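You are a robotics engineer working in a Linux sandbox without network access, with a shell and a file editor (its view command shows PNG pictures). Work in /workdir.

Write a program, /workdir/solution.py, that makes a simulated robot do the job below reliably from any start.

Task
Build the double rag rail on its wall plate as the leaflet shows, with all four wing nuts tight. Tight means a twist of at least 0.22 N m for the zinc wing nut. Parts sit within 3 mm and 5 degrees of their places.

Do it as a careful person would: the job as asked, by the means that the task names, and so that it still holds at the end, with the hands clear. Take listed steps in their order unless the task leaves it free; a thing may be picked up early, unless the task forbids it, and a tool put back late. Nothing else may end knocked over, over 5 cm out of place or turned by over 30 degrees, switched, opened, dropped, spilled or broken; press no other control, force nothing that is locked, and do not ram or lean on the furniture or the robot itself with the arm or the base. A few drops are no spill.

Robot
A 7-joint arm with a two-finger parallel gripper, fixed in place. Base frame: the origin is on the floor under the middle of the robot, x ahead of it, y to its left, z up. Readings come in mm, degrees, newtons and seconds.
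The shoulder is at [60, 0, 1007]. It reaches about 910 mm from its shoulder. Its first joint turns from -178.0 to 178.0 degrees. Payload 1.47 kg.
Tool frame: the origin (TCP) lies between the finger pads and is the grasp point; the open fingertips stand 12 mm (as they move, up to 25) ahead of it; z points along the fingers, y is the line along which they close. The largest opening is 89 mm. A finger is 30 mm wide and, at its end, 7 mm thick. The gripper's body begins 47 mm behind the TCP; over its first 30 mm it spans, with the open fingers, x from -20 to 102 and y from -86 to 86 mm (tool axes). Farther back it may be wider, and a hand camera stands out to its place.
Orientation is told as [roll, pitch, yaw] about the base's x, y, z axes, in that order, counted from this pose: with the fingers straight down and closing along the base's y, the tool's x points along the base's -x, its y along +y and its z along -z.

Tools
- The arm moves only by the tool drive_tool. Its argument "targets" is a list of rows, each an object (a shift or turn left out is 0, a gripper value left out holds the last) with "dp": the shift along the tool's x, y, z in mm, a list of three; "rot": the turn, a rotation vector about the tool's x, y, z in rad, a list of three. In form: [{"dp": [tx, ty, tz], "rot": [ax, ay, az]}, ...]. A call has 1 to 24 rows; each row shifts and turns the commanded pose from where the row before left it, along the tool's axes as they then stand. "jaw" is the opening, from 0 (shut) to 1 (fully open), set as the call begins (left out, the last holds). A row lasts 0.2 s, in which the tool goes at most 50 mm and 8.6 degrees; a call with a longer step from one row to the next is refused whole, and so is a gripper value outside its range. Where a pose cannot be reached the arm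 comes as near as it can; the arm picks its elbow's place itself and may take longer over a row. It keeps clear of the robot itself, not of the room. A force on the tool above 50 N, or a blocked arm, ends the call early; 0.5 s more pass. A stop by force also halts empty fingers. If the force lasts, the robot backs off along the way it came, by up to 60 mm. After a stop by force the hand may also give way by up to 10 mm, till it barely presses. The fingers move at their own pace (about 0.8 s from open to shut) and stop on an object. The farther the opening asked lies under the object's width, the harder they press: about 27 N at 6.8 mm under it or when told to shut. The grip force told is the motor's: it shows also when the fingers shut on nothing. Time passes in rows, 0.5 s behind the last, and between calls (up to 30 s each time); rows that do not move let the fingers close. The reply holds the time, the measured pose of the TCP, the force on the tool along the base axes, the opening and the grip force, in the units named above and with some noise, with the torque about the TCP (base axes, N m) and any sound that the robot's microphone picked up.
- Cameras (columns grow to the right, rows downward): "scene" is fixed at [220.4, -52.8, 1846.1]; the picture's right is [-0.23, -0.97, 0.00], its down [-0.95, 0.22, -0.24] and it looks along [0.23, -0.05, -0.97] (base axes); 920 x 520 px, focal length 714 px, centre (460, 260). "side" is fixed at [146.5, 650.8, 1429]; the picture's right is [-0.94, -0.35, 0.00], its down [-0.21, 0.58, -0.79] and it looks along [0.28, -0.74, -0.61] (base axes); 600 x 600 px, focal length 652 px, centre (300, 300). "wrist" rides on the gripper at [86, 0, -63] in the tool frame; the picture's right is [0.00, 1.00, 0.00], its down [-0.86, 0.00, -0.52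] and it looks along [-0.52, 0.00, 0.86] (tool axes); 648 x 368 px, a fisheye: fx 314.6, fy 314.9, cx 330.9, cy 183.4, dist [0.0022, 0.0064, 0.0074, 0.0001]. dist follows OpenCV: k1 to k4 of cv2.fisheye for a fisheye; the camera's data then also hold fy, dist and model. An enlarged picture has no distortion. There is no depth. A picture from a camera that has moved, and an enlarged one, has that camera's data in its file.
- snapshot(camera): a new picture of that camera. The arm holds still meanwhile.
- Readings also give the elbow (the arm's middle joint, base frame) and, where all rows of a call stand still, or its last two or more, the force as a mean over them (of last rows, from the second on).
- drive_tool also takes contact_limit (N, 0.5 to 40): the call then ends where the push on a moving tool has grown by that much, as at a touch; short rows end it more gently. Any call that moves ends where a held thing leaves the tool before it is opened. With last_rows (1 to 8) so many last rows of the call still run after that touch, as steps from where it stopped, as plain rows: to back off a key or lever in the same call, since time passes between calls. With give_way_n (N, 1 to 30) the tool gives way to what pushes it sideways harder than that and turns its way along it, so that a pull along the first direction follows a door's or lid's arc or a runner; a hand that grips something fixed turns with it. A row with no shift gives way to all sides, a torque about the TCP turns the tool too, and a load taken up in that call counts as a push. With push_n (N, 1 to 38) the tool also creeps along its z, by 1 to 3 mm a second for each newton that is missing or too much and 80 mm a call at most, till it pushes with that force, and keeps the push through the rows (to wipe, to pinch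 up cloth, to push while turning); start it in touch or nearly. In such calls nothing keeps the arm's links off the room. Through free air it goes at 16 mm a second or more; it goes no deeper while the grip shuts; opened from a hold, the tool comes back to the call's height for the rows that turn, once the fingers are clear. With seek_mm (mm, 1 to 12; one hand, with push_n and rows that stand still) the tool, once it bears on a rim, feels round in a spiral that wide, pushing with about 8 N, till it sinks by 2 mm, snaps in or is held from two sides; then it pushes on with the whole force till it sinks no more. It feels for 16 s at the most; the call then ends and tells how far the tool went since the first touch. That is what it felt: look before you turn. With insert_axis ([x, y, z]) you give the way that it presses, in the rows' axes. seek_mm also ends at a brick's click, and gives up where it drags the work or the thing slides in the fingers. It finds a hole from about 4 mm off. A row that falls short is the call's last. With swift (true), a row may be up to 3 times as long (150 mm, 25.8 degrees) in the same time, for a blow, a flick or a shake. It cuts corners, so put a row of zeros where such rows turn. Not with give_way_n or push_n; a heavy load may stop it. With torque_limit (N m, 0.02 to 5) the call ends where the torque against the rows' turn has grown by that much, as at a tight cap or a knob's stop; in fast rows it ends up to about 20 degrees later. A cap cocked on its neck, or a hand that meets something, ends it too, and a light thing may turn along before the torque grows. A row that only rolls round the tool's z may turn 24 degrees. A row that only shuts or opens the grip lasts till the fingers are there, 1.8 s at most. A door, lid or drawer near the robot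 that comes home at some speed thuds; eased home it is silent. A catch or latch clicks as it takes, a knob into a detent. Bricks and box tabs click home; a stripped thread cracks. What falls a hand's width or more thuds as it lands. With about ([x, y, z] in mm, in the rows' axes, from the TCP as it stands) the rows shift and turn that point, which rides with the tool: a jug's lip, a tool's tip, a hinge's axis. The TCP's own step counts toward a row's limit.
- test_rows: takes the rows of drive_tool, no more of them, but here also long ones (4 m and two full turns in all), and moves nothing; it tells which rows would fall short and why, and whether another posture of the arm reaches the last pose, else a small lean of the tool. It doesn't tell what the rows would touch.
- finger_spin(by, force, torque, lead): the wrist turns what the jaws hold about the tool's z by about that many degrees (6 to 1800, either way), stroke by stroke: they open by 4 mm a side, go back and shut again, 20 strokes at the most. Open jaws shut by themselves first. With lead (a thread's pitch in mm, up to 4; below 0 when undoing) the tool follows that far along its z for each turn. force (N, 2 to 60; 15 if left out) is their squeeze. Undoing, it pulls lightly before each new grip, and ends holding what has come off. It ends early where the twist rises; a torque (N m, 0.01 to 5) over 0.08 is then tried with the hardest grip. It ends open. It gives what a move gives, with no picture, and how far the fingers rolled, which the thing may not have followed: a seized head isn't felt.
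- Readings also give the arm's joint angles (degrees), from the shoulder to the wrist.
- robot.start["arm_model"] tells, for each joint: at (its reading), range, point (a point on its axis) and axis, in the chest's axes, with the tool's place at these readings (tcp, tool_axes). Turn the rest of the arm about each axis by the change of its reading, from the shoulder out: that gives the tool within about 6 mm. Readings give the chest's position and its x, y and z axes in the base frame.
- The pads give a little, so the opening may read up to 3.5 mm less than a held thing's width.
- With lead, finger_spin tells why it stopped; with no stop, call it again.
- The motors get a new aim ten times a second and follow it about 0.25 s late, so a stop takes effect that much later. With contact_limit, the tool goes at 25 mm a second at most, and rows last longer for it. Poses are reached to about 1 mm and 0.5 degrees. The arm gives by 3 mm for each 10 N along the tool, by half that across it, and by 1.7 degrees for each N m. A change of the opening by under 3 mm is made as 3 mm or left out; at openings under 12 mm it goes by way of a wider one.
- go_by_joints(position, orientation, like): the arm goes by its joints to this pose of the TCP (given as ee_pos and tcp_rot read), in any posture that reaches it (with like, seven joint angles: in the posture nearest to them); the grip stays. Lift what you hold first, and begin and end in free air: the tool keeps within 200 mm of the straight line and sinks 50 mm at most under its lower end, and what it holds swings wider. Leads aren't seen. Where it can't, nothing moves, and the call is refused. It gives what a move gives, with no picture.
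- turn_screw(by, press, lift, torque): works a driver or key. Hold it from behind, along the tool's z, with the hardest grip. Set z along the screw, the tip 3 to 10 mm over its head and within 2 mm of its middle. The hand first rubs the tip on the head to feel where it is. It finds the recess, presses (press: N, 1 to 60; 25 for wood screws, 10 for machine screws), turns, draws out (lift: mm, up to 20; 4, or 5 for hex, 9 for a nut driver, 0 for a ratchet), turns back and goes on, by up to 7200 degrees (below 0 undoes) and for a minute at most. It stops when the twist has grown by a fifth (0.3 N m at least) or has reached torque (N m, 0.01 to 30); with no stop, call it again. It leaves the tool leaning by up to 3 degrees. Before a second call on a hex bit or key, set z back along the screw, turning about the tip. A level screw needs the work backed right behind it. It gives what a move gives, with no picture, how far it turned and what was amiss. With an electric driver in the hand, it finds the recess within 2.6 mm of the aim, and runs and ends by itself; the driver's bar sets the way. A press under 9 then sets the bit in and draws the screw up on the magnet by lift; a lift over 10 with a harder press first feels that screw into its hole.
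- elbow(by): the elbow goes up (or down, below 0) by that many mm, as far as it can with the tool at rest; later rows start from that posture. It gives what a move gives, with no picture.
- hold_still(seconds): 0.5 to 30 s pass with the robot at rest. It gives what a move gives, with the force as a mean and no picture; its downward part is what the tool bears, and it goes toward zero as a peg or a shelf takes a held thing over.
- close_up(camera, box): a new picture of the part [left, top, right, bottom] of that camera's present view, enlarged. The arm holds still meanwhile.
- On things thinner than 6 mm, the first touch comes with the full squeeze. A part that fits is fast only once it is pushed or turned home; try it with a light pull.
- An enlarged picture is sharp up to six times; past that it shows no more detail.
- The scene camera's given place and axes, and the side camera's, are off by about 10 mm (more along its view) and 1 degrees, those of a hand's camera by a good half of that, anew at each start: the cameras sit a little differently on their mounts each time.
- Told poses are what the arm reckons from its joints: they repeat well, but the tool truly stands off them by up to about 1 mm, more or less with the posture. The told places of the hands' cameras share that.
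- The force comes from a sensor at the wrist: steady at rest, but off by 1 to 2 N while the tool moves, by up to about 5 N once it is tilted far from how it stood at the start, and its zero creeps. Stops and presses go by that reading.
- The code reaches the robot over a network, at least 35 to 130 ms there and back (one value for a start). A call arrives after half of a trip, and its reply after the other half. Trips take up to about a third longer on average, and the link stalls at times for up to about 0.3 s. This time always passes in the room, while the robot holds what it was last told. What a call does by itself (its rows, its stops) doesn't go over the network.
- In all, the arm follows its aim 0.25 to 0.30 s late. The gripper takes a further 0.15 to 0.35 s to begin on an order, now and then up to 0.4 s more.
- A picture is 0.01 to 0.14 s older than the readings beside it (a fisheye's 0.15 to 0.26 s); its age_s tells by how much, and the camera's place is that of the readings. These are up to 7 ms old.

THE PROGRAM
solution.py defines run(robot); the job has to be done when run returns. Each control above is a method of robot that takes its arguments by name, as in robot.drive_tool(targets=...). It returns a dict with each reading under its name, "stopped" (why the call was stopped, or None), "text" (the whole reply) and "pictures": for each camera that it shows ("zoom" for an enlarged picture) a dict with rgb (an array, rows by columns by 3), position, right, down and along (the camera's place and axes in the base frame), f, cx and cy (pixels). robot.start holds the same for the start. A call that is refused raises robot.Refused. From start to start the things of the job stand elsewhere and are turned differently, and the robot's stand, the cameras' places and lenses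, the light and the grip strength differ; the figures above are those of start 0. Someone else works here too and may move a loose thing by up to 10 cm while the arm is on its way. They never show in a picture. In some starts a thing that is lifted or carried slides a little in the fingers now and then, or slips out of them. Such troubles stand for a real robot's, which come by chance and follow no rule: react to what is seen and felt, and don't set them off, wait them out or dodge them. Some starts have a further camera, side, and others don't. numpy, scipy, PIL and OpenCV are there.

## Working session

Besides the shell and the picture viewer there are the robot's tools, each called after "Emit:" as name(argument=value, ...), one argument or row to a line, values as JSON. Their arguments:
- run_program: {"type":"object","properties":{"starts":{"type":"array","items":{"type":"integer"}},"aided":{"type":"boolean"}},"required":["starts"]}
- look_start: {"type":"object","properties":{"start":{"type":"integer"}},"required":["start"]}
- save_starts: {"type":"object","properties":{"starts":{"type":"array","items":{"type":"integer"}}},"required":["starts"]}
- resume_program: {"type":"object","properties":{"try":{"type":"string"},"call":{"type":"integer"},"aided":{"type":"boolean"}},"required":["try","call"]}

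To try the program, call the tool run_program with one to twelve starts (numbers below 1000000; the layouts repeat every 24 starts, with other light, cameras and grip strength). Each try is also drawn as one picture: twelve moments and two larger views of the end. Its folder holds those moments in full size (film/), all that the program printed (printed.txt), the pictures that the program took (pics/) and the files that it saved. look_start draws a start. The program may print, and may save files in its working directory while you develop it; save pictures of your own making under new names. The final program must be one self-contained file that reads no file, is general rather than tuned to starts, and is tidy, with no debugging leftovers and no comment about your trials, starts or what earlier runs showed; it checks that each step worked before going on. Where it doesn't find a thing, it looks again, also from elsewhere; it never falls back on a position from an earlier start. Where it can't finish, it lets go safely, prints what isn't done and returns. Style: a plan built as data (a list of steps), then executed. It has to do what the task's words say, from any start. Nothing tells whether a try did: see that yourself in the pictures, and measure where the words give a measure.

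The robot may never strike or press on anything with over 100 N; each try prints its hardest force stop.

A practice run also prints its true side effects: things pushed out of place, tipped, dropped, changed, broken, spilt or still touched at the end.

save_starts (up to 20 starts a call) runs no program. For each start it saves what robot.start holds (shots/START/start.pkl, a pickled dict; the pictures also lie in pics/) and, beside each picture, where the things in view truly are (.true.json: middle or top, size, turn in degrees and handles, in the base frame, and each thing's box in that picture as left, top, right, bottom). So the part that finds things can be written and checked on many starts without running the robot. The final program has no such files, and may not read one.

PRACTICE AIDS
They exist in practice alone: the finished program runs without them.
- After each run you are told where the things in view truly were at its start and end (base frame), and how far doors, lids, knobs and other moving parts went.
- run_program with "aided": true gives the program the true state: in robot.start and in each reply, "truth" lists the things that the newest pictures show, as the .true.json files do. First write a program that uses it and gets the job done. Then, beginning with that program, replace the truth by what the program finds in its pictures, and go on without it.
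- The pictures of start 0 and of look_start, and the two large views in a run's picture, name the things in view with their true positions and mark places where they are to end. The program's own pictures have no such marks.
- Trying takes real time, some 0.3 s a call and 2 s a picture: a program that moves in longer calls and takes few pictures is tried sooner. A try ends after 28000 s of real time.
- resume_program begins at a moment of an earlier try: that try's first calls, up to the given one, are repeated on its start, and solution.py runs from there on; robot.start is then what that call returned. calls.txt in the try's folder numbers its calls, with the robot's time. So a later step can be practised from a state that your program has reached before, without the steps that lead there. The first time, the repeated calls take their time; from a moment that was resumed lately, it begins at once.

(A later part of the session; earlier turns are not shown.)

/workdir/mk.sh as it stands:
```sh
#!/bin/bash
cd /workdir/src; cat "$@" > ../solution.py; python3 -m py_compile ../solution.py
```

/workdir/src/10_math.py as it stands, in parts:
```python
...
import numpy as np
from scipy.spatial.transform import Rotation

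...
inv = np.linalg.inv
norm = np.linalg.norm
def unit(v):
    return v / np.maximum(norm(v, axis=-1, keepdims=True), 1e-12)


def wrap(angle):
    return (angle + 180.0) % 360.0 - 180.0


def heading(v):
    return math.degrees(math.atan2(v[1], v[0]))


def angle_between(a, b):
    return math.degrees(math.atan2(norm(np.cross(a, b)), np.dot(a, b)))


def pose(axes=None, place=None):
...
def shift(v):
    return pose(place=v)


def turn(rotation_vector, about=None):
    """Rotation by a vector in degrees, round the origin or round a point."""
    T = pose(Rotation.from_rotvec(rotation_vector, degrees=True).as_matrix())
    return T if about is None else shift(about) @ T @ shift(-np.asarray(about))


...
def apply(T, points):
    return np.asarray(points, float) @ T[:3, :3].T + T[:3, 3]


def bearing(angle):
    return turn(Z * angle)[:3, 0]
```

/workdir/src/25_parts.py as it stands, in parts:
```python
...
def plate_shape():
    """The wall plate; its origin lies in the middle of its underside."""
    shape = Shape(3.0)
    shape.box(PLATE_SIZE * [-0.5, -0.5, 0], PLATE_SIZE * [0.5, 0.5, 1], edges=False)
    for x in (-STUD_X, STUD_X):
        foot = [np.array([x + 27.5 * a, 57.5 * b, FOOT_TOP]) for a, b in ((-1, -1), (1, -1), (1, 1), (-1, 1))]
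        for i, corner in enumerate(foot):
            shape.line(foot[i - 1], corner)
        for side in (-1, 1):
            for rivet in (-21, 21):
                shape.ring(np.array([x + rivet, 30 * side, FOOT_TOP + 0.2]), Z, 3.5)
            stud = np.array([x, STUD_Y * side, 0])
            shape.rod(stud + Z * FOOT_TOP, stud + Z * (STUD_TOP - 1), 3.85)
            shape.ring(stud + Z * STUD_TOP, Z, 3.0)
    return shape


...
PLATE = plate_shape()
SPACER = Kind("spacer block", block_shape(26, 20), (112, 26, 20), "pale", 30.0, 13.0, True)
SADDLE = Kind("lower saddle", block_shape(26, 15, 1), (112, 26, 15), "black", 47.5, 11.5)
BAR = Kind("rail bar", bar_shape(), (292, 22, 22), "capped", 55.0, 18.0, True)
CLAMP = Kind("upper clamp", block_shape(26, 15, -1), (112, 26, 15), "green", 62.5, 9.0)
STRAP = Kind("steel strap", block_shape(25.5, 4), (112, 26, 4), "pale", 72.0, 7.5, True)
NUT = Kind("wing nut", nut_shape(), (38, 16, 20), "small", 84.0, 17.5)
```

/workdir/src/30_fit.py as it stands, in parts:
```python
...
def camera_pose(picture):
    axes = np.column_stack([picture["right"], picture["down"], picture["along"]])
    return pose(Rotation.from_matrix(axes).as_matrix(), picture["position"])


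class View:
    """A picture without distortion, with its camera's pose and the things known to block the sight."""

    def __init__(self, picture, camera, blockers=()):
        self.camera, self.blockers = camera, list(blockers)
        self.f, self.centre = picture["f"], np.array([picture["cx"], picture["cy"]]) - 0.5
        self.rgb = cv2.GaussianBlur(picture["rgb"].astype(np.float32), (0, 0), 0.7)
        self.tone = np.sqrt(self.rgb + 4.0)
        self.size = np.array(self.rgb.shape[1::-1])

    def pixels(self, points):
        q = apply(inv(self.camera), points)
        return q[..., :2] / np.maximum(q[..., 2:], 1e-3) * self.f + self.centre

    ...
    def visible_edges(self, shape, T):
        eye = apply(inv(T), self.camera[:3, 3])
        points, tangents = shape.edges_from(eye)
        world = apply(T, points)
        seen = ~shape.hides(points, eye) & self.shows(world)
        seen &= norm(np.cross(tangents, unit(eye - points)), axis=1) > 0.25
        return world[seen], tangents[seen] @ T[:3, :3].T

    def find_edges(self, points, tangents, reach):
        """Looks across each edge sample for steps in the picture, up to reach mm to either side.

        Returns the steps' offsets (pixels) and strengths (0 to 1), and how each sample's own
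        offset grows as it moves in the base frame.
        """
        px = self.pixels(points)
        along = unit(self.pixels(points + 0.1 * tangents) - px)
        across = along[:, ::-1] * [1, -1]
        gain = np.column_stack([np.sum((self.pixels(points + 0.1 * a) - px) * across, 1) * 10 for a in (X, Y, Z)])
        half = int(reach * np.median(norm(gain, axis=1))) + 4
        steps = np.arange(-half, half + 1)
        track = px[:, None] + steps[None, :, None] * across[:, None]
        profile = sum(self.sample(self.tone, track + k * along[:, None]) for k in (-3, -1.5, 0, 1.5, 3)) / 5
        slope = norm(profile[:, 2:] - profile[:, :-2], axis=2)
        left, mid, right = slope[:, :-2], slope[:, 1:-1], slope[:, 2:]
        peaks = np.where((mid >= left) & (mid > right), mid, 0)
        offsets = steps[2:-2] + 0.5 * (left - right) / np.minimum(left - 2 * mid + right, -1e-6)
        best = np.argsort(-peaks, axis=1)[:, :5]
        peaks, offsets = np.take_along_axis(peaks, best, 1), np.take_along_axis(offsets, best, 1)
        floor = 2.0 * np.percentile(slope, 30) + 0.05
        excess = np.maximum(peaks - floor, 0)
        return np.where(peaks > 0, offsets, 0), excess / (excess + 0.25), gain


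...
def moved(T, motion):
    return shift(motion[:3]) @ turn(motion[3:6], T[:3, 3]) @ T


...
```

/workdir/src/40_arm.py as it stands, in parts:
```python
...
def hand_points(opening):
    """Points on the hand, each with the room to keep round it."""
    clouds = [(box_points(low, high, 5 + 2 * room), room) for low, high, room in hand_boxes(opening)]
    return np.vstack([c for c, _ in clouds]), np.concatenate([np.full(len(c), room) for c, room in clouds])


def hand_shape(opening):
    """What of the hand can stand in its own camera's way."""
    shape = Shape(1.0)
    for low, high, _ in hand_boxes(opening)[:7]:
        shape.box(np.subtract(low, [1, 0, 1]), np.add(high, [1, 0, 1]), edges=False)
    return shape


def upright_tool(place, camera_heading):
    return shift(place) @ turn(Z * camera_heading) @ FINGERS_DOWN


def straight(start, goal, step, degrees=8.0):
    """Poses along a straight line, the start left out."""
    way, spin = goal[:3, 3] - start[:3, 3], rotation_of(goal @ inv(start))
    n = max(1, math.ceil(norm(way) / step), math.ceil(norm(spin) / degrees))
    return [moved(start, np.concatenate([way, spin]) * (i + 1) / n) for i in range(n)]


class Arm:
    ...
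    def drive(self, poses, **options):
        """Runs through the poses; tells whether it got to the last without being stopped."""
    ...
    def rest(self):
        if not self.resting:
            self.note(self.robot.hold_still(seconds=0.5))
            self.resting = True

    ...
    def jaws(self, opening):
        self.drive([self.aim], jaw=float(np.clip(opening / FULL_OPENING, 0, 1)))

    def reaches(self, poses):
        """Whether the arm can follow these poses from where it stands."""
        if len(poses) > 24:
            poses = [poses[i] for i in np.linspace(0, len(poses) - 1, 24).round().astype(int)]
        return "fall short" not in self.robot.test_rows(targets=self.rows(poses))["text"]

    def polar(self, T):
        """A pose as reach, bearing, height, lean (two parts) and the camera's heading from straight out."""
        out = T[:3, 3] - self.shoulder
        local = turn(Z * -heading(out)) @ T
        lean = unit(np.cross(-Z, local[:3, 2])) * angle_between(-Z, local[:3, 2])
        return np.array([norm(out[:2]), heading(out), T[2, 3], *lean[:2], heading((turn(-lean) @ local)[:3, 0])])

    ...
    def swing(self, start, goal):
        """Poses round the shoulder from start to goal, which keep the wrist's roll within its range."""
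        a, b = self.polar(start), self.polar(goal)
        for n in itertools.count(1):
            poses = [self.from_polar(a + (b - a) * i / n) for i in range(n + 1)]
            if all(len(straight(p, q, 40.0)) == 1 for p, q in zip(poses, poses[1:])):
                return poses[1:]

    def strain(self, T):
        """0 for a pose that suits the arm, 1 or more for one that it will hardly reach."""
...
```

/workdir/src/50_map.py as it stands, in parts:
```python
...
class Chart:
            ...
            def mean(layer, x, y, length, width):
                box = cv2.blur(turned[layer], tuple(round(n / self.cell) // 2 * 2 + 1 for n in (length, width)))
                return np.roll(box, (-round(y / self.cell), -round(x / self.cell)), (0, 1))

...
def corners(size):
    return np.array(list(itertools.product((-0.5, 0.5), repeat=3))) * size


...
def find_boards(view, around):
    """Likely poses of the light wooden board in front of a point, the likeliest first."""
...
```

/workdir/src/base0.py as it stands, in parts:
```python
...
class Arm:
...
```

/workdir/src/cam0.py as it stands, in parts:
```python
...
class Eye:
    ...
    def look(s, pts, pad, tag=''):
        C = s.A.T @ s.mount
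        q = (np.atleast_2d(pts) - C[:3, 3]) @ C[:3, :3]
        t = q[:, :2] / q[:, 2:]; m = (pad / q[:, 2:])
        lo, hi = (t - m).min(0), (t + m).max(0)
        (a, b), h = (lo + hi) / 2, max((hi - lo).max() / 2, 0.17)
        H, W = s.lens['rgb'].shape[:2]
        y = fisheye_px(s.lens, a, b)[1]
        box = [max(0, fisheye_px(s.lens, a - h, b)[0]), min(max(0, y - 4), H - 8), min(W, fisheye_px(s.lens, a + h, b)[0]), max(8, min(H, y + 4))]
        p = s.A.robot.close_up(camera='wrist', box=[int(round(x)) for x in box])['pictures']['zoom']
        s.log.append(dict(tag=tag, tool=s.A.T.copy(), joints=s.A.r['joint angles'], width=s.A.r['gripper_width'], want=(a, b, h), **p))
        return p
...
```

```bash
cd /workdir/src && cat > 45_eye.py <<'E'
# ---------------------------------------------------------------------------
# The camera on the hand
# ---------------------------------------------------------------------------

class Eye:
    """Takes enlarged wrist pictures, and knows where the camera sits on the tool."""

    def __init__(self, arm):
        self.arm = arm
        self.lens = arm.robot.start["pictures"]["wrist"]
        self.told_mount = self.mount = inv(arm.pose) @ camera_pose(self.lens)

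    def fisheye_pixel(self, slope):
        t = math.atan(norm(slope))
        bent = t * (1 + sum(k * t ** (2 * i + 2) for i, k in enumerate(self.lens["dist"])))
        return [self.lens["cx"], self.lens["cy"]] + unit(slope) * bent * [self.lens["f"], self.lens["fy"]]

    def look(self, points, pad, blockers=()):
        """A view that takes in the points and pad mm round them."""
        self.arm.rest()
        tool = self.arm.pose
        q = apply(inv(tool @ self.mount), np.atleast_2d(points))
        depth = np.maximum(q[:, 2:], 30.0)
        low, high = ((q[:, :2] - pad) / depth).min(0), ((q[:, :2] + pad) / depth).max(0)
        middle, half = (low + high) / 2, np.array([max(*(high - low) / 2, 0.17), 0])
        height, width = self.lens["rgb"].shape[:2]
        left = int(np.clip(self.fisheye_pixel(middle - half)[0], 0, width - 60))
        right = int(np.clip(self.fisheye_pixel(middle + half)[0], left + 60, width))
        row = int(np.clip(self.fisheye_pixel(middle)[1], 4, height - 4))
        picture = self.arm.robot.close_up(camera="wrist", box=[left, row - 4, right, row + 4])["pictures"]["zoom"]
        return View(picture, tool, self.mount, [(hand_shape(self.arm.opening), tool), *blockers])

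    def station(self, point, distance, camera_heading, lean=(0, 0, 0)):
        """The tool's pose from which the camera has the point straight ahead."""
        T = turn(lean) @ upright_tool(None, camera_heading)
        return shift(point - apply(T @ self.mount, Z * distance)) @ T

    def overhead(self, point, distance, camera_heading):
        """The station from which the camera looks straight down."""
        lean = np.cross(bearing(camera_heading), Z) * angle_between(self.mount[:3, 2], Z)
        return self.station(point, distance, camera_heading, lean)

    def calibrate(self, sightings, marks):
        """Sets the camera's mount so that all sightings of one thing at rest agree.

        A sighting is (the tool's pose, the thing's pose in the camera's frame), and marks are points
        of the thing. Returns the thing's pose and how far each sighting is off it.
        """
        first = sightings[0][0] @ self.mount @ sightings[0][1]

        def misses(x):
            mount, places = moved(self.told_mount, x[:6]), apply(moved(first, x[6:]), marks)
            return np.array([apply(tool @ mount @ seen, marks) - places for tool, seen in sightings])

        def residuals(x):
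            return np.concatenate([misses(x).ravel(), x[:6] / [10, 10, 10, 1.5, 1.5, 1.5]])

        x = least_squares(residuals, np.zeros(12), loss="soft_l1", f_scale=0.5).x
        self.mount = moved(self.told_mount, x[:6])
        return moved(first, x[6:]), norm(misses(x), axis=2).mean(1)


E
python3 - <<'E'
s=open('10_math.py').read()
s=s.replace("from scipy.spatial","from scipy.optimize import least_squares\nfrom scipy.spatial")
open('10_math.py','w').write(s)
s=open('30_fit.py').read()
s=s.replace('''    def __init__(self, picture, camera, blockers=()):
        self.camera, self.blockers = camera, list(blockers)
''','''    def __init__(self, picture, tool, mount, blockers):
        self.tool, self.camera, self.blockers = tool, tool @ mount, blockers
''')
s=s.replace('''    def find_edges(self''','''    @functools.cached_property
    def edge_maps(self):
        """For eight directions, how near each pixel of a picture a third the size is to an edge across them."""
        small = cv2.resize(self.tone, None, fx=1 / 3, fy=1 / 3, interpolation=cv2.INTER_AREA)
        dx, dy = cv2.Sobel(small, -1, 1, 0, scale=0.25), cv2.Sobel(small, -1, 0, 1, scale=0.25)
        maps = np.array([norm(dx * math.cos(a) + dy * math.sin(a), axis=2) for a in np.arange(8) * math.pi / 8])
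        strongest = maps.max(0) + 1e-6
        ridge = np.maximum(strongest - 0.6 * cv2.blur(strongest, (7, 7)) - 0.1, 0)
        maps = (maps / strongest) ** 8 * ridge / (ridge + 0.3)
        return np.array([cv2.GaussianBlur(cv2.dilate(m, np.ones((3, 3))), (0, 0), 1.0) for m in maps])

    def slide(self, shape, T, radius):
        """Slides the shape across the picture by up to radius mm to where its edges match best.

        Returns the match (0 to 1), the number of edge samples in sight, and the new pose.
        """
        points, tangents = self.visible_edges(shape, T)
        if len(points) < 20:
            return 0.0, 0, T
        px = self.pixels(points)
        along = self.pixels(points + 0.1 * tangents) - px
        direction = np.round(np.arctan2(-along[:, 0], along[:, 1]) * 8 / math.pi).astype(int) % 8
        cell = 3 * apply(inv(self.camera), points)[:, 2].mean() / self.f
        steps = np.arange(-int(radius / cell / 2), int(radius / cell / 2) + 1) * 2
        columns, rows = (np.clip(np.round((px[:, i, None] - 1) / 3).astype(int) + steps, 0,
                                 self.edge_maps.shape[2 - i] - 1) for i in (0, 1))
        match = self.edge_maps[direction[:, None, None], rows[:, :, None], columns[:, None, :]].mean(0)
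        row, column = np.unravel_index(match.argmax(), match.shape)
        way = self.camera[:3, :2] @ steps[[column, row]] * cell
        return float(match.max()), len(points), shift(way) @ T

    def find_edges(self''')
open('30_fit.py','w').write(s)
E
cat > 60_scene.py <<'E'
# ---------------------------------------------------------------------------
# What is known of the table
# ---------------------------------------------------------------------------

@dataclass(eq=False)
class Part:
    kind: Kind
    pose: np.ndarray
    built: bool = False


@dataclass
class Scene:
    board: np.ndarray = None    # middle of the board's top, y away from the robot
    plate: np.ndarray = None    # middle of the plate's underside, y away from the robot
    parts: list = field(default_factory=list)
    chart: Chart = None
    clutter: np.ndarray = None  # on the chart: the height to keep above other things

    def boxes(self, without=None):
        """Everything on the table as (pose, size)."""
        found = []
        if self.board is not None:
            found.append((self.board @ shift(-Z * BOARD_SIZE[2] / 2), BOARD_SIZE))
            found += [(self.board @ shift(place), size) for place, size in BOARD_RESTS]
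        if self.plate is not None:
            found.append((self.plate @ shift(Z * FOOT_TOP / 2), [*PLATE_SIZE[:2], FOOT_TOP]))
            found += [(self.plate @ shift([x, y, STUD_TOP / 2]), (8, 8, STUD_TOP))
                      for x in (-STUD_X, STUD_X) for y in (-STUD_Y, STUD_Y)]
        for part in self.parts:
            if part is not without and part.kind is BAR:
                found.append((part.pose, (292, 14, 14)))
                found += [(part.pose @ shift(X * x), (18, 21, 21)) for x in (-137, 137)]
            elif part is not without:
                found.append((part.pose, part.kind.size))
        return found

    def over_clutter(self, points):
        if self.clutter is None:
            return points[:, 2] - TABLE_Z
        px = np.clip(self.chart.pixels(points).round().astype(int), 0, np.array(self.chart.shape[::-1]) - 1)
        return points[:, 2] - self.clutter[px[:, 1], px[:, 0]]

    def distance(self, points, without=None):
        """How far each point is from the nearest thing, the table included."""
        nearest = self.over_clutter(points)
        for T, size in self.boxes(without):
            out = np.abs(apply(inv(T), points)) - np.divide(size, 2)
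            nearest = np.minimum(nearest, norm(np.maximum(out, 0), axis=1) + np.minimum(out.max(1), 0))
        return nearest

    def room(self, tools, opening, without=None):
        """The room that the hand has to spare at the worst of these poses."""
        points, needed = hand_points(round(opening))
        return min((self.distance(apply(T, points), without) - needed).min() for T in tools)


def facing_away(T):
    """A pose that is the same turned by half a turn, with its y away from the robot."""
    return T if np.dot(T[:2, 1], T[:2, 3]) > 0 else T @ turn(Z * 180)


E
cat > 70_work.py <<'E'
# ---------------------------------------------------------------------------
# Getting about and looking
# ---------------------------------------------------------------------------

TRAVEL_Z = BOARD_Z + 103.0      # nothing of the hand or its load travels lower
LOOK_DISTANCE = 220.0


class Setback(Exception):
    """Something did not work; a new look and a new try may mend it."""


class Worker:
    def __init__(self, robot):
        self.arm = Arm(robot)
        self.eye = Eye(self.arm)
        self.scene = Scene()
        self.held = None        # the part in the hand
        self.grip = None        # its pose in the tool's frame

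    def lifted(self, T):
        """The pose, raised as far as it takes to travel safely."""
        points = np.vstack([hand_points(round(self.arm.opening))[0]]
                           + ([apply(self.grip, corners(self.held.kind.size))] if self.held else []))
        points = apply(T, points)
        return shift(Z * max(0, TRAVEL_Z - points[:, 2].min(), 15 - self.scene.over_clutter(points).min())) @ T

    def route(self, goal):
        start = self.arm.aim
        high = self.lifted(start)
        marks = [start, high] + [self.lifted(T) for T in self.arm.swing(high, self.lifted(goal))] + [goal]
        return [T for a, b in zip(marks, marks[1:]) if not np.allclose(a, b) for T in straight(a, b, 45.0, 8.4)] or [goal]

    def travel(self, goal):
        if not self.arm.drive(self.route(goal)):
            raise Setback(f"the arm was stopped on its way: {self.arm.reply['stopped']}")

    def first_reachable(self, goals):
        for goal in itertools.islice((T for T in goals if self.arm.strain(T) < 1.2), 12):
            if self.arm.reaches(self.route(goal)):
                return goal
        raise Setback("no pose for this is in reach")

    def go_and_face(self, point, camera_heading, distance=LOOK_DISTANCE, tip=0.0):
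        """Brings the camera before a point, if it can with this heading and the tool tipped so far toward it."""
        out = unit((point - self.arm.shoulder) * [1, 1, 0])
        options = []
        for swerve, outward, back in itertools.product((0, 20, -20, 45, -45, 90, -90, 180), (0, 15, 30, -15), (0, 40)):
            angle = camera_heading + swerve
            lean = np.cross(bearing(angle), Z) * tip + np.cross(out, Z) * outward
            T = self.eye.station(point, distance + back, angle, lean)
            cost = abs(swerve) / 60 + abs(outward) / 30 + back / 60 + 3 * self.arm.strain(T)
            options.append((cost + (self.lifted(T)[2, 3] - T[2, 3]) / 15, self.lifted(T)))
        self.travel(self.first_reachable(T for _, T in sorted(options, key=lambda option: option[0])))

    def radial(self, point):
        return heading(point - self.arm.shoulder)

    def tiles(self, board, spots, height=450.0):
        """Views straight down on these spots of the board."""
        views = []
        for spot in spots:
            point = apply(board, [*spot, 0])
            away = heading(board[:3, 1])
            self.travel(self.first_reachable(self.eye.overhead(point, height - down, away + swerve)
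                                             for down in (0, 60) for swerve in (0, 25, -25)))
            views.append(self.eye.look(point, 0.6 * height))
        return views


E
cat > dev_rec.py <<'E'
class Recorder:
    """Development only: records every call so that a run can be replayed offline."""
    def __init__(self, robot):
        self._robot, self.start, self.Refused = robot, robot.start, robot.Refused
        self.calls, self.notes = [], []
    def __getattr__(self, name):
        def call(**k):
            r = getattr(self._robot, name)(**k)
            slim = dict(r)
            slim['pictures'] = {c: {**p, 'rgb': cv2.imencode('.png', p['rgb'])[1]} for c, p in r.get('pictures', {}).items()}
            self.calls.append((name, k, slim))
            return r
        return call
    def dump(self):
        import pickle
        pickle.dump(dict(start=self.start, calls=self.calls, notes=self.notes), open('rec.pkl', 'wb'))


E
cat > e4.py <<'E'
def run(robot):
    rec = Recorder(robot)
    try: collect(rec)
    finally: rec.dump()
def collect(robot):
    W = Worker(robot); A, E = W.arm, W.eye
    def tag(*a): robot.notes.append((len(robot.calls) - 1, A.pose.copy(), A.opening, *a))
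    P = A.shoulder * [1, 1, 0] + bearing(10) * 400 + Z * BOARD_Z
    W.travel(E.overhead(P, 520, 10)); v = E.look(P, 700); tag('overview')
    F = find_boards(v, A.shoulder); B = facing_away(F[0][1]); print([round(f[0], 2) for f in F], B[:3, 3].round(), heading(B[:3, 0]))
    T = {}
    def gather(r):
        for t in r.get('truth', []): T[t['name'], tuple(np.round(np.array(t['centre'][:2]) / 8))] = t
    gather(robot.start)
    for u in (-300, 0, 300):
        W.tiles(B, [(u, 30)]); tag('survey', B); gather(robot.calls[-1][2])
    L = []
    for t in T.values():
        if not any(t['name'] == o['name'] and norm(np.subtract(t['centre'], o['centre'])) < 10 for o in L): L.append(t)
    pl = [t for t in L if t['name'] == 'wall plate'][0]
    PL = facing_away(shift(np.array(pl['centre']) - Z * 42) @ turn(Z * pl['yaw']))
    c = apply(PL, [STUD_X, 0, 45]); away = heading(PL[:3, 1])
    for h, tip in ((0, 28), (-100, 0), (-90, 28), (0, -5), (90, 28), (100, 0)):
        W.go_and_face(c, away + h, 215, tip); E.look(c, 75); tag('plate', PL)
    A.jaws(45)
    L = [t for t in L if t['name'] in ('spacer block', 'lower saddle', 'upper clamp', 'steel strap', 'rail bar', 'zinc wing nut')]
    for t in sorted(L, key=lambda t: W.radial(np.array(t['centre']))):
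        c = np.array(t['centre']); rad = W.radial(c)
        try:
            if t['name'] == 'zinc wing nut':
                W.go_and_face(c, rad - 35, tip=20); E.look(c, 35); tag('nut', t)
                W.go_and_face(c, rad + 45); E.look(c, 35); tag('nut', t)
            else:
                h = t['yaw'] + (0 if t['name'] == 'rail bar' else 90); h = rad + wrap(2 * (h - rad)) / 2
                if t['name'] == 'rail bar': W.go_and_face(c, h, 300, 15); E.look([c - bearing(h) * 146, c + bearing(h) * 146], 30)
                else: W.go_and_face(c, h); E.look(c, 75)
                tag('part', t)
            print(t['name'], c, np.round(A.polar(A.pose)), A.reply['joint angles'])
        except Setback as e: print(t['name'], c, e)
E
cd ..; ./mk.sh $(cd src; ls [1-8][0-9]_*.py) dev_rec.py e4.py; python3 -c "
import pickle,numpy as np
print([pickle.load(open(f'/workdir/shots/{s}/start.pkl','rb'))['pictures']['side']['position'].round().astype(int).tolist() for s in range(24)])"
```

```text
[[146, 651, 1429], [-187, -520, 1386], [-207, -695, 1367], [54, 412, 1637], [631, -775, 2158], [-304, 522, 1403], [1038, -726, 1560], [-220, -1088, 2179], [59, 536, 1527], [377, -316, 1637], [424, -793, 1537], [684, -309, 1622], [646, -374, 1647], [206, 493, 1594], [-558, 449, 1779], [-264, 336, 1432], [-217, 539, 1613], [276, -817, 1569], [702, -558, 1678], [-460, 674, 1732], [879, -296, 1645], [-342, 497, 1455], [921, 27, 1630], [416, -428, 1467]]
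```

Emit:
run_program(
  starts=[3,10],
  aided=true,
)

```text
start 3: the program ran to its end; ended at 113 s after 113 calls; force stops 0; side effects: none; picture: runs/007_start3/film.png
truly, at the start (base frame, mm): wall plate middle [563.0, -20.0, 791.0], turned -90.0 degrees; spacer block middle [569.0, 190.0, 759.0], turned -90.0 degrees; lower saddle middle [569.0, 252.0, 756.0], turned -90.0 degrees; upper clamp middle [601.0, 339.0, 756.0], turned -36.0 degrees; steel strap middle [432.0, 316.0, 760.0], turned -90.0 degrees; rail bar middle [451.0, -19.0, 760.0], turned -90.0 degrees; spacer block middle [663.0, -340.0, 757.0], turned -80.0 degrees; lower saddle middle [568.0, -230.0, 756.0], turned -90.0 degrees; upper clamp middle [568.0, -292.0, 756.0], turned -90.0 degrees; steel strap middle [430.0, -354.0, 760.0], turned -90.0 degrees; rail bar middle [345.0, -86.0, 756.0], turned -99.0 degrees; zinc wing nut middle [348.0, 97.0, 749.0], turned -102.0 degrees; zinc wing nut middle [378.0, 177.0, 757.0], turned 36.0 degrees; zinc wing nut middle [569.0, -393.0, 757.0], turned -74.0 degrees; zinc wing nut middle [381.0, -292.0, 757.0], turned 18.0 degrees; rail board middle [503.0, -19.0, 749.0], turned -90.0 degrees
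truly, at the end (base frame, mm): wall plate middle [563.0, -20.0, 791.0], turned -90.0 degrees; spacer block middle [569.0, 190.0, 759.0], turned -90.0 degrees; lower saddle middle [569.0, 252.0, 756.0], turned -90.0 degrees; upper clamp middle [601.0, 339.0, 756.0], turned -36.0 degrees; steel strap middle [432.0, 316.0, 760.0], turned -90.0 degrees; rail bar middle [451.0, -19.0, 760.0], turned -90.0 degrees; spacer block middle [663.0, -340.0, 757.0], turned -80.0 degrees; lower saddle middle [568.0, -230.0, 756.0], turned -90.0 degrees; upper clamp middle [568.0, -292.0, 756.0], turned -90.0 degrees; steel strap middle [430.0, -354.0, 760.0], turned -90.0 degrees; rail bar middle [345.0, -86.0, 756.0], turned -99.0 degrees; zinc wing nut middle [348.0, 97.0, 749.0], turned -102.0 degrees; zinc wing nut middle [378.0, 177.0, 757.0], turned 36.0 degrees; zinc wing nut middle [569.0, -393.0, 757.0], turned -74.0 degrees; zinc wing nut middle [381.0, -292.0, 757.0], turned 18.0 degrees; rail board middle [503.0, -19.0, 749.0], turned -90.0 degrees
[0.92, 0.5, 0.47] [498. -12. 749.] -90.00000000000003
steel strap [ 430. -354.  760.] [532. -42. 886.   0.   0.  42.] [-29.9, 17.1, -12.7, 109.5, 4.7, 54.0, -45.0]
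zinc wing nut [ 381. -292.  757.] [454. -40. 882.   0.  -0.  42.] [-17.9, 3.6, -22.1, 127.9, 2.2, 48.7, -44.2]
zinc wing nut [ 569. -393.  757.] [663. -36. 882.   0.  -0.  43.] [-31.9, 43.7, -6.4, 68.1, 4.7, 68.5, -45.8]
upper clamp [ 568. -292.  756.] [610. -29. 882.   0.  -0.  29.] [-23.2, 31.8, -7.0, 87.8, 4.2, 60.7, -31.2]
spacer block [ 663. -340.  757.] [681. -28. 884.  -0. -15.  38.] [-24.0, 35.2, -4.9, 86.6, 3.4, 43.3, -39.6]
lower saddle [ 568. -230.  756.] [583. -23. 882.   0.  -0.  23.] [-18.1, 26.3, -6.2, 96.3, 3.4, 57.6, -25.3]
rail bar [345. -86. 756.] [301. -20. 962. -15.  -3. -79.] [-9.6, -34.2, 0.3, 149.6, -16.4, 65.6, 96.8]
rail bar [451. -19. 760.] [394.  -5. 966. -15.  -1. -85.] [-5.0, -14.1, 7.2, 132.7, -14.8, 62.7, 99.1]
zinc wing nut [348.  97. 749.] [325.  22. 875.   0.  -0.  41.] [41.4, -21.8, -19.6, 153.6, -9.6, 47.3, -33.9]
spacer block [569. 190. 759.] [570.  20. 885.   0.  -0. -20.] [39.2, 25.2, -23.0, 99.6, 11.6, 57.3, 12.1]
lower saddle [569. 252. 756.] [594.  25. 881.   0.  -0. -25.] [42.0, 29.7, -20.6, 93.1, 11.9, 59.2, 17.9]
zinc wing nut [378. 177. 757.] [385.  32. 882.  -0.   0.  42.] [77.2, -12.9, -44.6, 141.7, -12.4, 48.3, -32.1]
upper clamp [601. 339. 756.] [665.  33. 881.  -0.   0.  21.] [54.4, 49.8, -36.7, 65.8, 28.3, 73.0, -34.4]
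steel strap [432. 316. 760.] [510.  38. 885.   0.   0. -38.] [93.1, 24.1, -60.3, 113.9, 25.4, 56.4, 20.4]

start 10: the program ran to its end; ended at 109 s after 112 calls; force stops 0; side effects: none; picture: runs/007_start10/film.png
truly, at the start (base frame, mm): wall plate middle [465.0, 396.0, 791.0], turned 138.0 degrees; spacer block middle [167.0, 630.0, 759.0], turned -141.0 degrees; lower saddle middle [287.0, 683.0, 756.0], turned 13.0 degrees; upper clamp middle [146.0, 487.0, 756.0], turned -35.0 degrees; steel strap middle [113.0, 555.0, 760.0], turned -45.0 degrees; rail bar middle [269.0, 251.0, 751.0], turned 134.0 degrees; spacer block middle [740.0, 142.0, 753.0], turned 166.0 degrees; lower saddle middle [593.0, 264.0, 756.0], turned -45.0 degrees; upper clamp middle [606.0, 214.0, 756.0], turned 136.0 degrees; steel strap middle [584.0, 79.0, 760.0], turned -45.0 degrees; rail bar middle [321.0, 290.0, 760.0], turned -45.0 degrees; zinc wing nut middle [357.0, 343.0, 757.0], turned -17.0 degrees; zinc wing nut middle [50.0, 566.0, 748.0], turned -147.0 degrees; zinc wing nut middle [404.0, 304.0, 757.0], turned -7.0 degrees; zinc wing nut middle [500.0, 51.0, 750.0], turned 132.0 degrees
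truly, at the end (base frame, mm): wall plate middle [465.0, 396.0, 791.0], turned 138.0 degrees; spacer block middle [167.0, 630.0, 759.0], turned -141.0 degrees; lower saddle middle [287.0, 683.0, 756.0], turned 13.0 degrees; upper clamp middle [146.0, 487.0, 756.0], turned -35.0 degrees; steel strap middle [113.0, 555.0, 760.0], turned -45.0 degrees; rail bar middle [269.0, 251.0, 751.0], turned 134.0 degrees; spacer block middle [740.0, 142.0, 753.0], turned 166.0 degrees; lower saddle middle [593.0, 264.0, 756.0], turned -45.0 degrees; upper clamp middle [606.0, 214.0, 756.0], turned 136.0 degrees; steel strap middle [584.0, 79.0, 760.0], turned -45.0 degrees; rail bar middle [321.0, 290.0, 760.0], turned -45.0 degrees; zinc wing nut middle [357.0, 343.0, 757.0], turned -17.0 degrees; zinc wing nut middle [50.0, 566.0, 748.0], turned -147.0 degrees; zinc wing nut middle [404.0, 304.0, 757.0], turned -7.0 degrees; zinc wing nut middle [500.0, 51.0, 750.0], turned 132.0 degrees; rail board middle [399.0, 367.0, 749.0], turned -45.0 degrees
[0.86, 0.54, 0.52] [413. 368. 749.] -45.00000000000002
zinc wing nut [500.  51. 750.] [461.   9. 875.  -0.  -0.  42.] [23.2, 5.3, -14.2, 127.0, 1.8, 47.6, -43.6]
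steel strap [584.  79. 760.] [552.  10. 885.   0.  -0.  35.] [27.0, 21.0, -18.5, 104.8, 8.0, 55.3, -40.1]
spacer block [740. 142. 753.] [674.  14. 883.  -1. -15.  62.] [22.5, 34.0, -10.3, 89.2, 7.3, 42.2, -65.8]
upper clamp [606. 214. 756.] [611.  23. 881.   0.  -0.  23.] [33.4, 32.5, -13.9, 87.6, 8.5, 60.9, -28.5]
lower saddle [593. 264. 756.] [621.  27. 881.   0.  -0.  18.] [38.5, 34.6, -14.9, 84.3, 9.5, 62.2, -23.2]
zinc wing nut [404. 304. 757.] [478.  44. 882.  -0.  -0.  43.] [60.8, 7.8, -17.3, 122.8, 3.0, 49.6, -44.7]
rail bar [321. 290. 760.] [391.  50. 965.  15.  -2.  84.] [66.7, -16.1, -22.5, 133.9, 10.3, 61.2, -94.7]
zinc wing nut [357. 343. 757.] [473.  52. 882.  -0.  -0.  42.] [44.1, 6.6, 7.7, 124.0, -1.2, 49.1, -41.5]
rail bar [269. 251. 751.] [328.  53. 955.  15.  -3.  81.] [48.9, -27.8, -4.5, 146.2, 14.4, 61.9, -95.7]
lower saddle [287. 683. 756.] [711.  73. 883.  -0. -15.  30.] [70.7, 41.7, 3.0, 75.8, -3.0, 47.5, -28.6]
upper clamp [146. 487. 756.] [521.  79. 881.   0.  -0. -24.] [80.8, 15.1, -2.2, 112.7, 0.8, 52.2, 23.1]
spacer block [167. 630. 759.] [658.  82. 884.   0.  -0.  47.] [76.4, 42.5, 8.9, 70.0, -6.4, 68.0, -43.4]
steel strap [113. 555. 760.] [581.  83. 885.  -0.  -0. -38.] [87.7, 25.6, -5.7, 96.8, 2.7, 57.6, 36.2]
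zinc wing nut [ 50. 566. 748.] [586.  93. 875.  -0.   0.  43.] [84.5, 27.5, 10.1, 95.8, -5.6, 57.2, -39.4]
```

```bash
cd /workdir; ls; ls src tmp runs; cat mk.sh; wc -l src/*.py; cat src/10_math.py src/20_shape.py src/25_parts.py
```

```text
__pycache__
mk.sh
pics
runs
shots
solution.py
src
start0
tmp
runs:
003_start0
004_start0
005_start0
006_start0
007_start10
007_start3

src:
10_math.py
20_shape.py
25_parts.py
30_fit.py
40_arm.py
45_eye.py
50_map.py
60_scene.py
70_work.py
base0.py
cam0.py
dev_rec.py
e1.py
e2.py
e3.py
e4.py

tmp:
a.png
b.png
c.png
d.png
g1.py
g2.py
geo.py
lib.py
m0.png
m1.png
m2.png
m3.png
sheet.py
t_b2.py
t_board.py
truth.py
#!/bin/bash
cd /workdir/src; cat "$@" > ../solution.py; python3 -m py_compile ../solution.py
   73 src/10_math.py
   83 src/20_shape.py
   96 src/25_parts.py
  144 src/30_fit.py
  148 src/40_arm.py
   62 src/45_eye.py
   82 src/50_map.py
   62 src/60_scene.py
   70 src/70_work.py
   60 src/base0.py
   29 src/cam0.py
   18 src/dev_rec.py
   20 src/e1.py
   30 src/e2.py
   18 src/e3.py
   39 src/e4.py
 1034 total
import functools
import itertools
import math
from dataclasses import dataclass, field

import cv2
import numpy as np
from scipy.optimize import least_squares
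from scipy.spatial.transform import Rotation

# ---------------------------------------------------------------------------
# Vectors and poses (mm and degrees; a pose is a 4x4 matrix)
# ---------------------------------------------------------------------------

X, Y, Z = np.eye(3)
inv = np.linalg.inv
norm = np.linalg.norm


def unit(v):
    return v / np.maximum(norm(v, axis=-1, keepdims=True), 1e-12)


def wrap(angle):
    return (angle + 180.0) % 360.0 - 180.0


def heading(v):
    return math.degrees(math.atan2(v[1], v[0]))


def angle_between(a, b):
    return math.degrees(math.atan2(norm(np.cross(a, b)), np.dot(a, b)))


def pose(axes=None, place=None):
    T = np.eye(4)
    if axes is not None:
        T[:3, :3] = axes
    if place is not None:
        T[:3, 3] = place
    return T


def shift(v):
    return pose(place=v)


def turn(rotation_vector, about=None):
    """Rotation by a vector in degrees, round the origin or round a point."""
    T = pose(Rotation.from_rotvec(rotation_vector, degrees=True).as_matrix())
    return T if about is None else shift(about) @ T @ shift(-np.asarray(about))


def rotation_of(T):
    return Rotation.from_matrix(T[:3, :3]).as_rotvec(degrees=True)


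def frame(place, z, x):
    """Pose with that z axis and an x axis as near to x as can be."""
    z = unit(np.asarray(z, float))
    y = unit(np.cross(z, x))
    return pose(np.column_stack([np.cross(y, z), y, z]), place)


def apply(T, points):
    return np.asarray(points, float) @ T[:3, :3].T + T[:3, 3]


def bearing(angle):
    return turn(Z * angle)[:3, 0]


# ---------------------------------------------------------------------------
# Shapes: what a part's edges look like, and what it hides
# ---------------------------------------------------------------------------

class Shape:
    """Samples along sharp edges, round rods (whose outline depends on the view) and convex solids."""

    def __init__(self, step):
        self.step = step
        self.points, self.tangents = np.zeros((0, 3)), np.zeros((0, 3))
        self.rods, self.solids = [], []

    def add(self, points, tangents):
        self.points = np.vstack([self.points, points])
        self.tangents = np.vstack([self.tangents, np.broadcast_to(unit(tangents), points.shape)])

    def spread(self, a, b):
        n = max(1, round(norm(b - a) / self.step))
        return a + np.outer((np.arange(n) + 0.5) / n, b - a)

    def line(self, a, b):
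        self.add(self.spread(a, b), b - a)

    def ring(self, centre, axis, radius):
        n = max(16, round(3 * math.pi * radius / self.step))
        t = np.arange(n) * 2 * math.pi / n
        u, v = frame(centre, axis, X + Y + Z)[:3, :2].T
        spokes = np.outer(np.cos(t), u) + np.outer(np.sin(t), v)
        self.add(centre + radius * spokes, np.cross(axis, spokes))

    def solid(self, outline, extent):
        """A convex outline drawn out along a vector."""
        sides = unit(np.cross(np.roll(outline, -1, 0) - outline, extent))
        sides *= np.sign(np.sum(sides * (outline - outline.mean(0)), 1))[:, None]
        normals = np.vstack([sides, unit(extent), -unit(extent)])
        corners = np.vstack([outline, outline + extent])
        self.solids.append((normals, (corners @ normals.T).max(0)))

    def prism(self, outline, extent, creases=None):
        """The edges of an outline drawn out along a vector; creases lists its sharp corners."""
        for i, corner in enumerate(outline):
            self.line(outline[i - 1], corner)
            self.line(outline[i - 1] + extent, corner + extent)
            if creases is None or i in creases:
                self.line(corner, corner + extent)

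    def box(self, low, high, edges=True):
        (x0, y0, z0), (x1, y1, z1) = low, high
        outline = np.array([[x0, y0, z0], [x1, y0, z0], [x1, y1, z0], [x0, y1, z0]], float)
        self.solid(outline, Z * (z1 - z0))
        if edges:
            self.prism(outline, Z * (z1 - z0))

    def rod(self, a, b, radius):
        self.rods.append((self.spread(a, b), unit(b - a), radius))
        t = np.arange(16) * math.pi / 8
        u, v = frame(a, b - a, X + Y + Z)[:3, :2].T
        self.solid(a + radius * (np.outer(np.cos(t), u) + np.outer(np.sin(t), v)), b - a)

    def edges_from(self, eye):
        """The edge samples and their tangents, as seen from a point in the shape's frame."""
        points, tangents = [self.points], [self.tangents]
        for spine, axis, radius in self.rods:
            across = eye - spine[0] - axis * np.dot(eye - spine[0], axis)
            k = min(radius / max(norm(across), 1e-6), 1.0)
            for side in (-1, 1):
                points.append(spine + radius * (k * unit(across)
                                                + side * math.sqrt(1 - k * k) * np.cross(axis, unit(across))))
                tangents.append(np.broadcast_to(axis, spine.shape))
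        return np.vstack(points), np.vstack(tangents)

    def hides(self, points, eye):
        """Which of the points (in the shape's frame) lie behind or in one of its solids."""
        hidden = np.zeros(len(points), bool)
        for normals, offsets in self.solids:
            rate = (eye - points) @ normals.T
            at = (offsets - 0.15 - points @ normals.T) / np.where(np.abs(rate) < 1e-9, 1e-9, rate)
            enter = np.where(rate < 0, at, 0).max(1, initial=0)
            leave = np.where(rate >= 0, at, 1).min(1, initial=1)
            hidden |= enter < leave
        return hidden


# ---------------------------------------------------------------------------
# The kit. A part's frame has its origin in the middle, x along it and z up as it is built in.
# ---------------------------------------------------------------------------

TABLE_Z = 740.0
BOARD_SIZE = np.array([750.0, 290.0, 9.0])
BOARD_Z = TABLE_Z + BOARD_SIZE[2]
BOARD_RESTS = ([((x, y, 2.5), (11, 5, 5)) for x in (-137, 137) for y in (-121, -99, -63, -41)]
               + [((x, y, 4.5), (24, 8, 9)) for x in (-335, 335) for y in (-115, -29)])
PLATE_SIZE = np.array([310.0, 135.0, 18.0])
STUD_X, STUD_Y, STUD_TOP = 110.0, 43.0, 85.0
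FOOT_TOP = 20.0
GROOVE_Y = 20.0
THREAD_PITCH = 1.25
WING_TIP = np.array([19.0, 0.0, 4.5])


def plate_shape():
    """The wall plate; its origin lies in the middle of its underside."""
    shape = Shape(3.0)
    shape.box(PLATE_SIZE * [-0.5, -0.5, 0], PLATE_SIZE * [0.5, 0.5, 1], edges=False)
    for x in (-STUD_X, STUD_X):
        foot = [np.array([x + 27.5 * a, 57.5 * b, FOOT_TOP]) for a, b in ((-1, -1), (1, -1), (1, 1), (-1, 1))]
        for i, corner in enumerate(foot):
            shape.line(foot[i - 1], corner)
        for side in (-1, 1):
            for rivet in (-21, 21):
                shape.ring(np.array([x + rivet, 30 * side, FOOT_TOP + 0.2]), Z, 3.5)
            stud = np.array([x, STUD_Y * side, 0])
            shape.rod(stud + Z * FOOT_TOP, stud + Z * (STUD_TOP - 1), 3.85)
            shape.ring(stud + Z * STUD_TOP, Z, 3.0)
    return shape


def block_shape(width, height, grooves=0):
    """A block with two holes; grooves is 1 for grooves on top, -1 for grooves beneath."""
    shape = Shape(2.5)
    w, h = width / 2, height / 2
    if grooves:
        t = np.radians(np.linspace(3.4, 176.6, 9))
        outline = [[-56, -w, h], [-56, -w, -h], [56, -w, -h], [56, -w, h]]
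        outline += [[x + 8.5 * math.cos(a), -w, 8 - 8.5 * math.sin(a)] for x in (GROOVE_Y, -GROOVE_Y) for a in t]
        shape.prism(np.array(outline) * [1, 1, grooves], Y * width, (0, 1, 2, 3, 4, 12, 13, 21))
        for x0, x1, top in ((-56, 56, -0.5), (-56, -28.5, h), (-11.5, 11.5, h), (28.5, 56, h)):
            shape.box((x0, -w, -h * grooves), (x1, w, top * grooves), edges=False)
    else:
        shape.box((-56, -w, -h), (56, w, h))
    for x, z in itertools.product((-STUD_Y, STUD_Y), (-h, h)):
        shape.ring(np.array([x, 0, z]), Z, 4.9)
    return shape


def bar_shape():
    shape = Shape(3.0)
    shape.rod(X * -128.5, X * 128.5, 8.0)
    for end in (-X, X):
        shape.rod(end * 128.5, end * 143, 11.0)
        for at, radius in ((128.5, 11), (143, 11), (146, 8)):
            shape.ring(end * at, X, radius)
    return shape


def nut_shape():
    shape = Shape(1.3)
    shape.rod(Z * -9.7, Z * -0.3, 7.9)
    for z in (-9.7, -0.3):
        shape.ring(Z * z, Z, 7.8)
        shape.ring(Z * z, Z, 4.6)
    wing = np.array([[x, -1.8, z] for x, z in ((7.5, -7.4), (13.8, -4.8), (18.8, 3.2), (18.9, 5.2), (17.5, 8.4),
                                               (16.2, 9.3), (12.2, 8.8), (10.9, 7.7), (7.3, 0.3))])
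    for side in (-1, 1):
        shape.prism(wing * [side, 1, 1], Y * 3.6, creases=(1,))
        shape.solid(wing * [side, 1, 1], Y * 3.6)
    return shape


@dataclass(frozen=True, eq=False)
class Kind:
    name: str
    shape: Shape
    size: tuple
    colour: str
    level: float            # height of its middle over the plate's underside, once built in
    grip_depth: float       # how far the fingertips reach down its sides
    two_sided: bool = False  # may be built in either face up


PLATE = plate_shape()
SPACER = Kind("spacer block", block_shape(26, 20), (112, 26, 20), "pale", 30.0, 13.0, True)
SADDLE = Kind("lower saddle", block_shape(26, 15, 1), (112, 26, 15), "black", 47.5, 11.5)
BAR = Kind("rail bar", bar_shape(), (292, 22, 22), "capped", 55.0, 18.0, True)
CLAMP = Kind("upper clamp", block_shape(26, 15, -1), (112, 26, 15), "green", 62.5, 9.0)
STRAP = Kind("steel strap", block_shape(25.5, 4), (112, 26, 4), "pale", 72.0, 7.5, True)
NUT = Kind("wing nut", nut_shape(), (38, 16, 20), "small", 84.0, 17.5)
```

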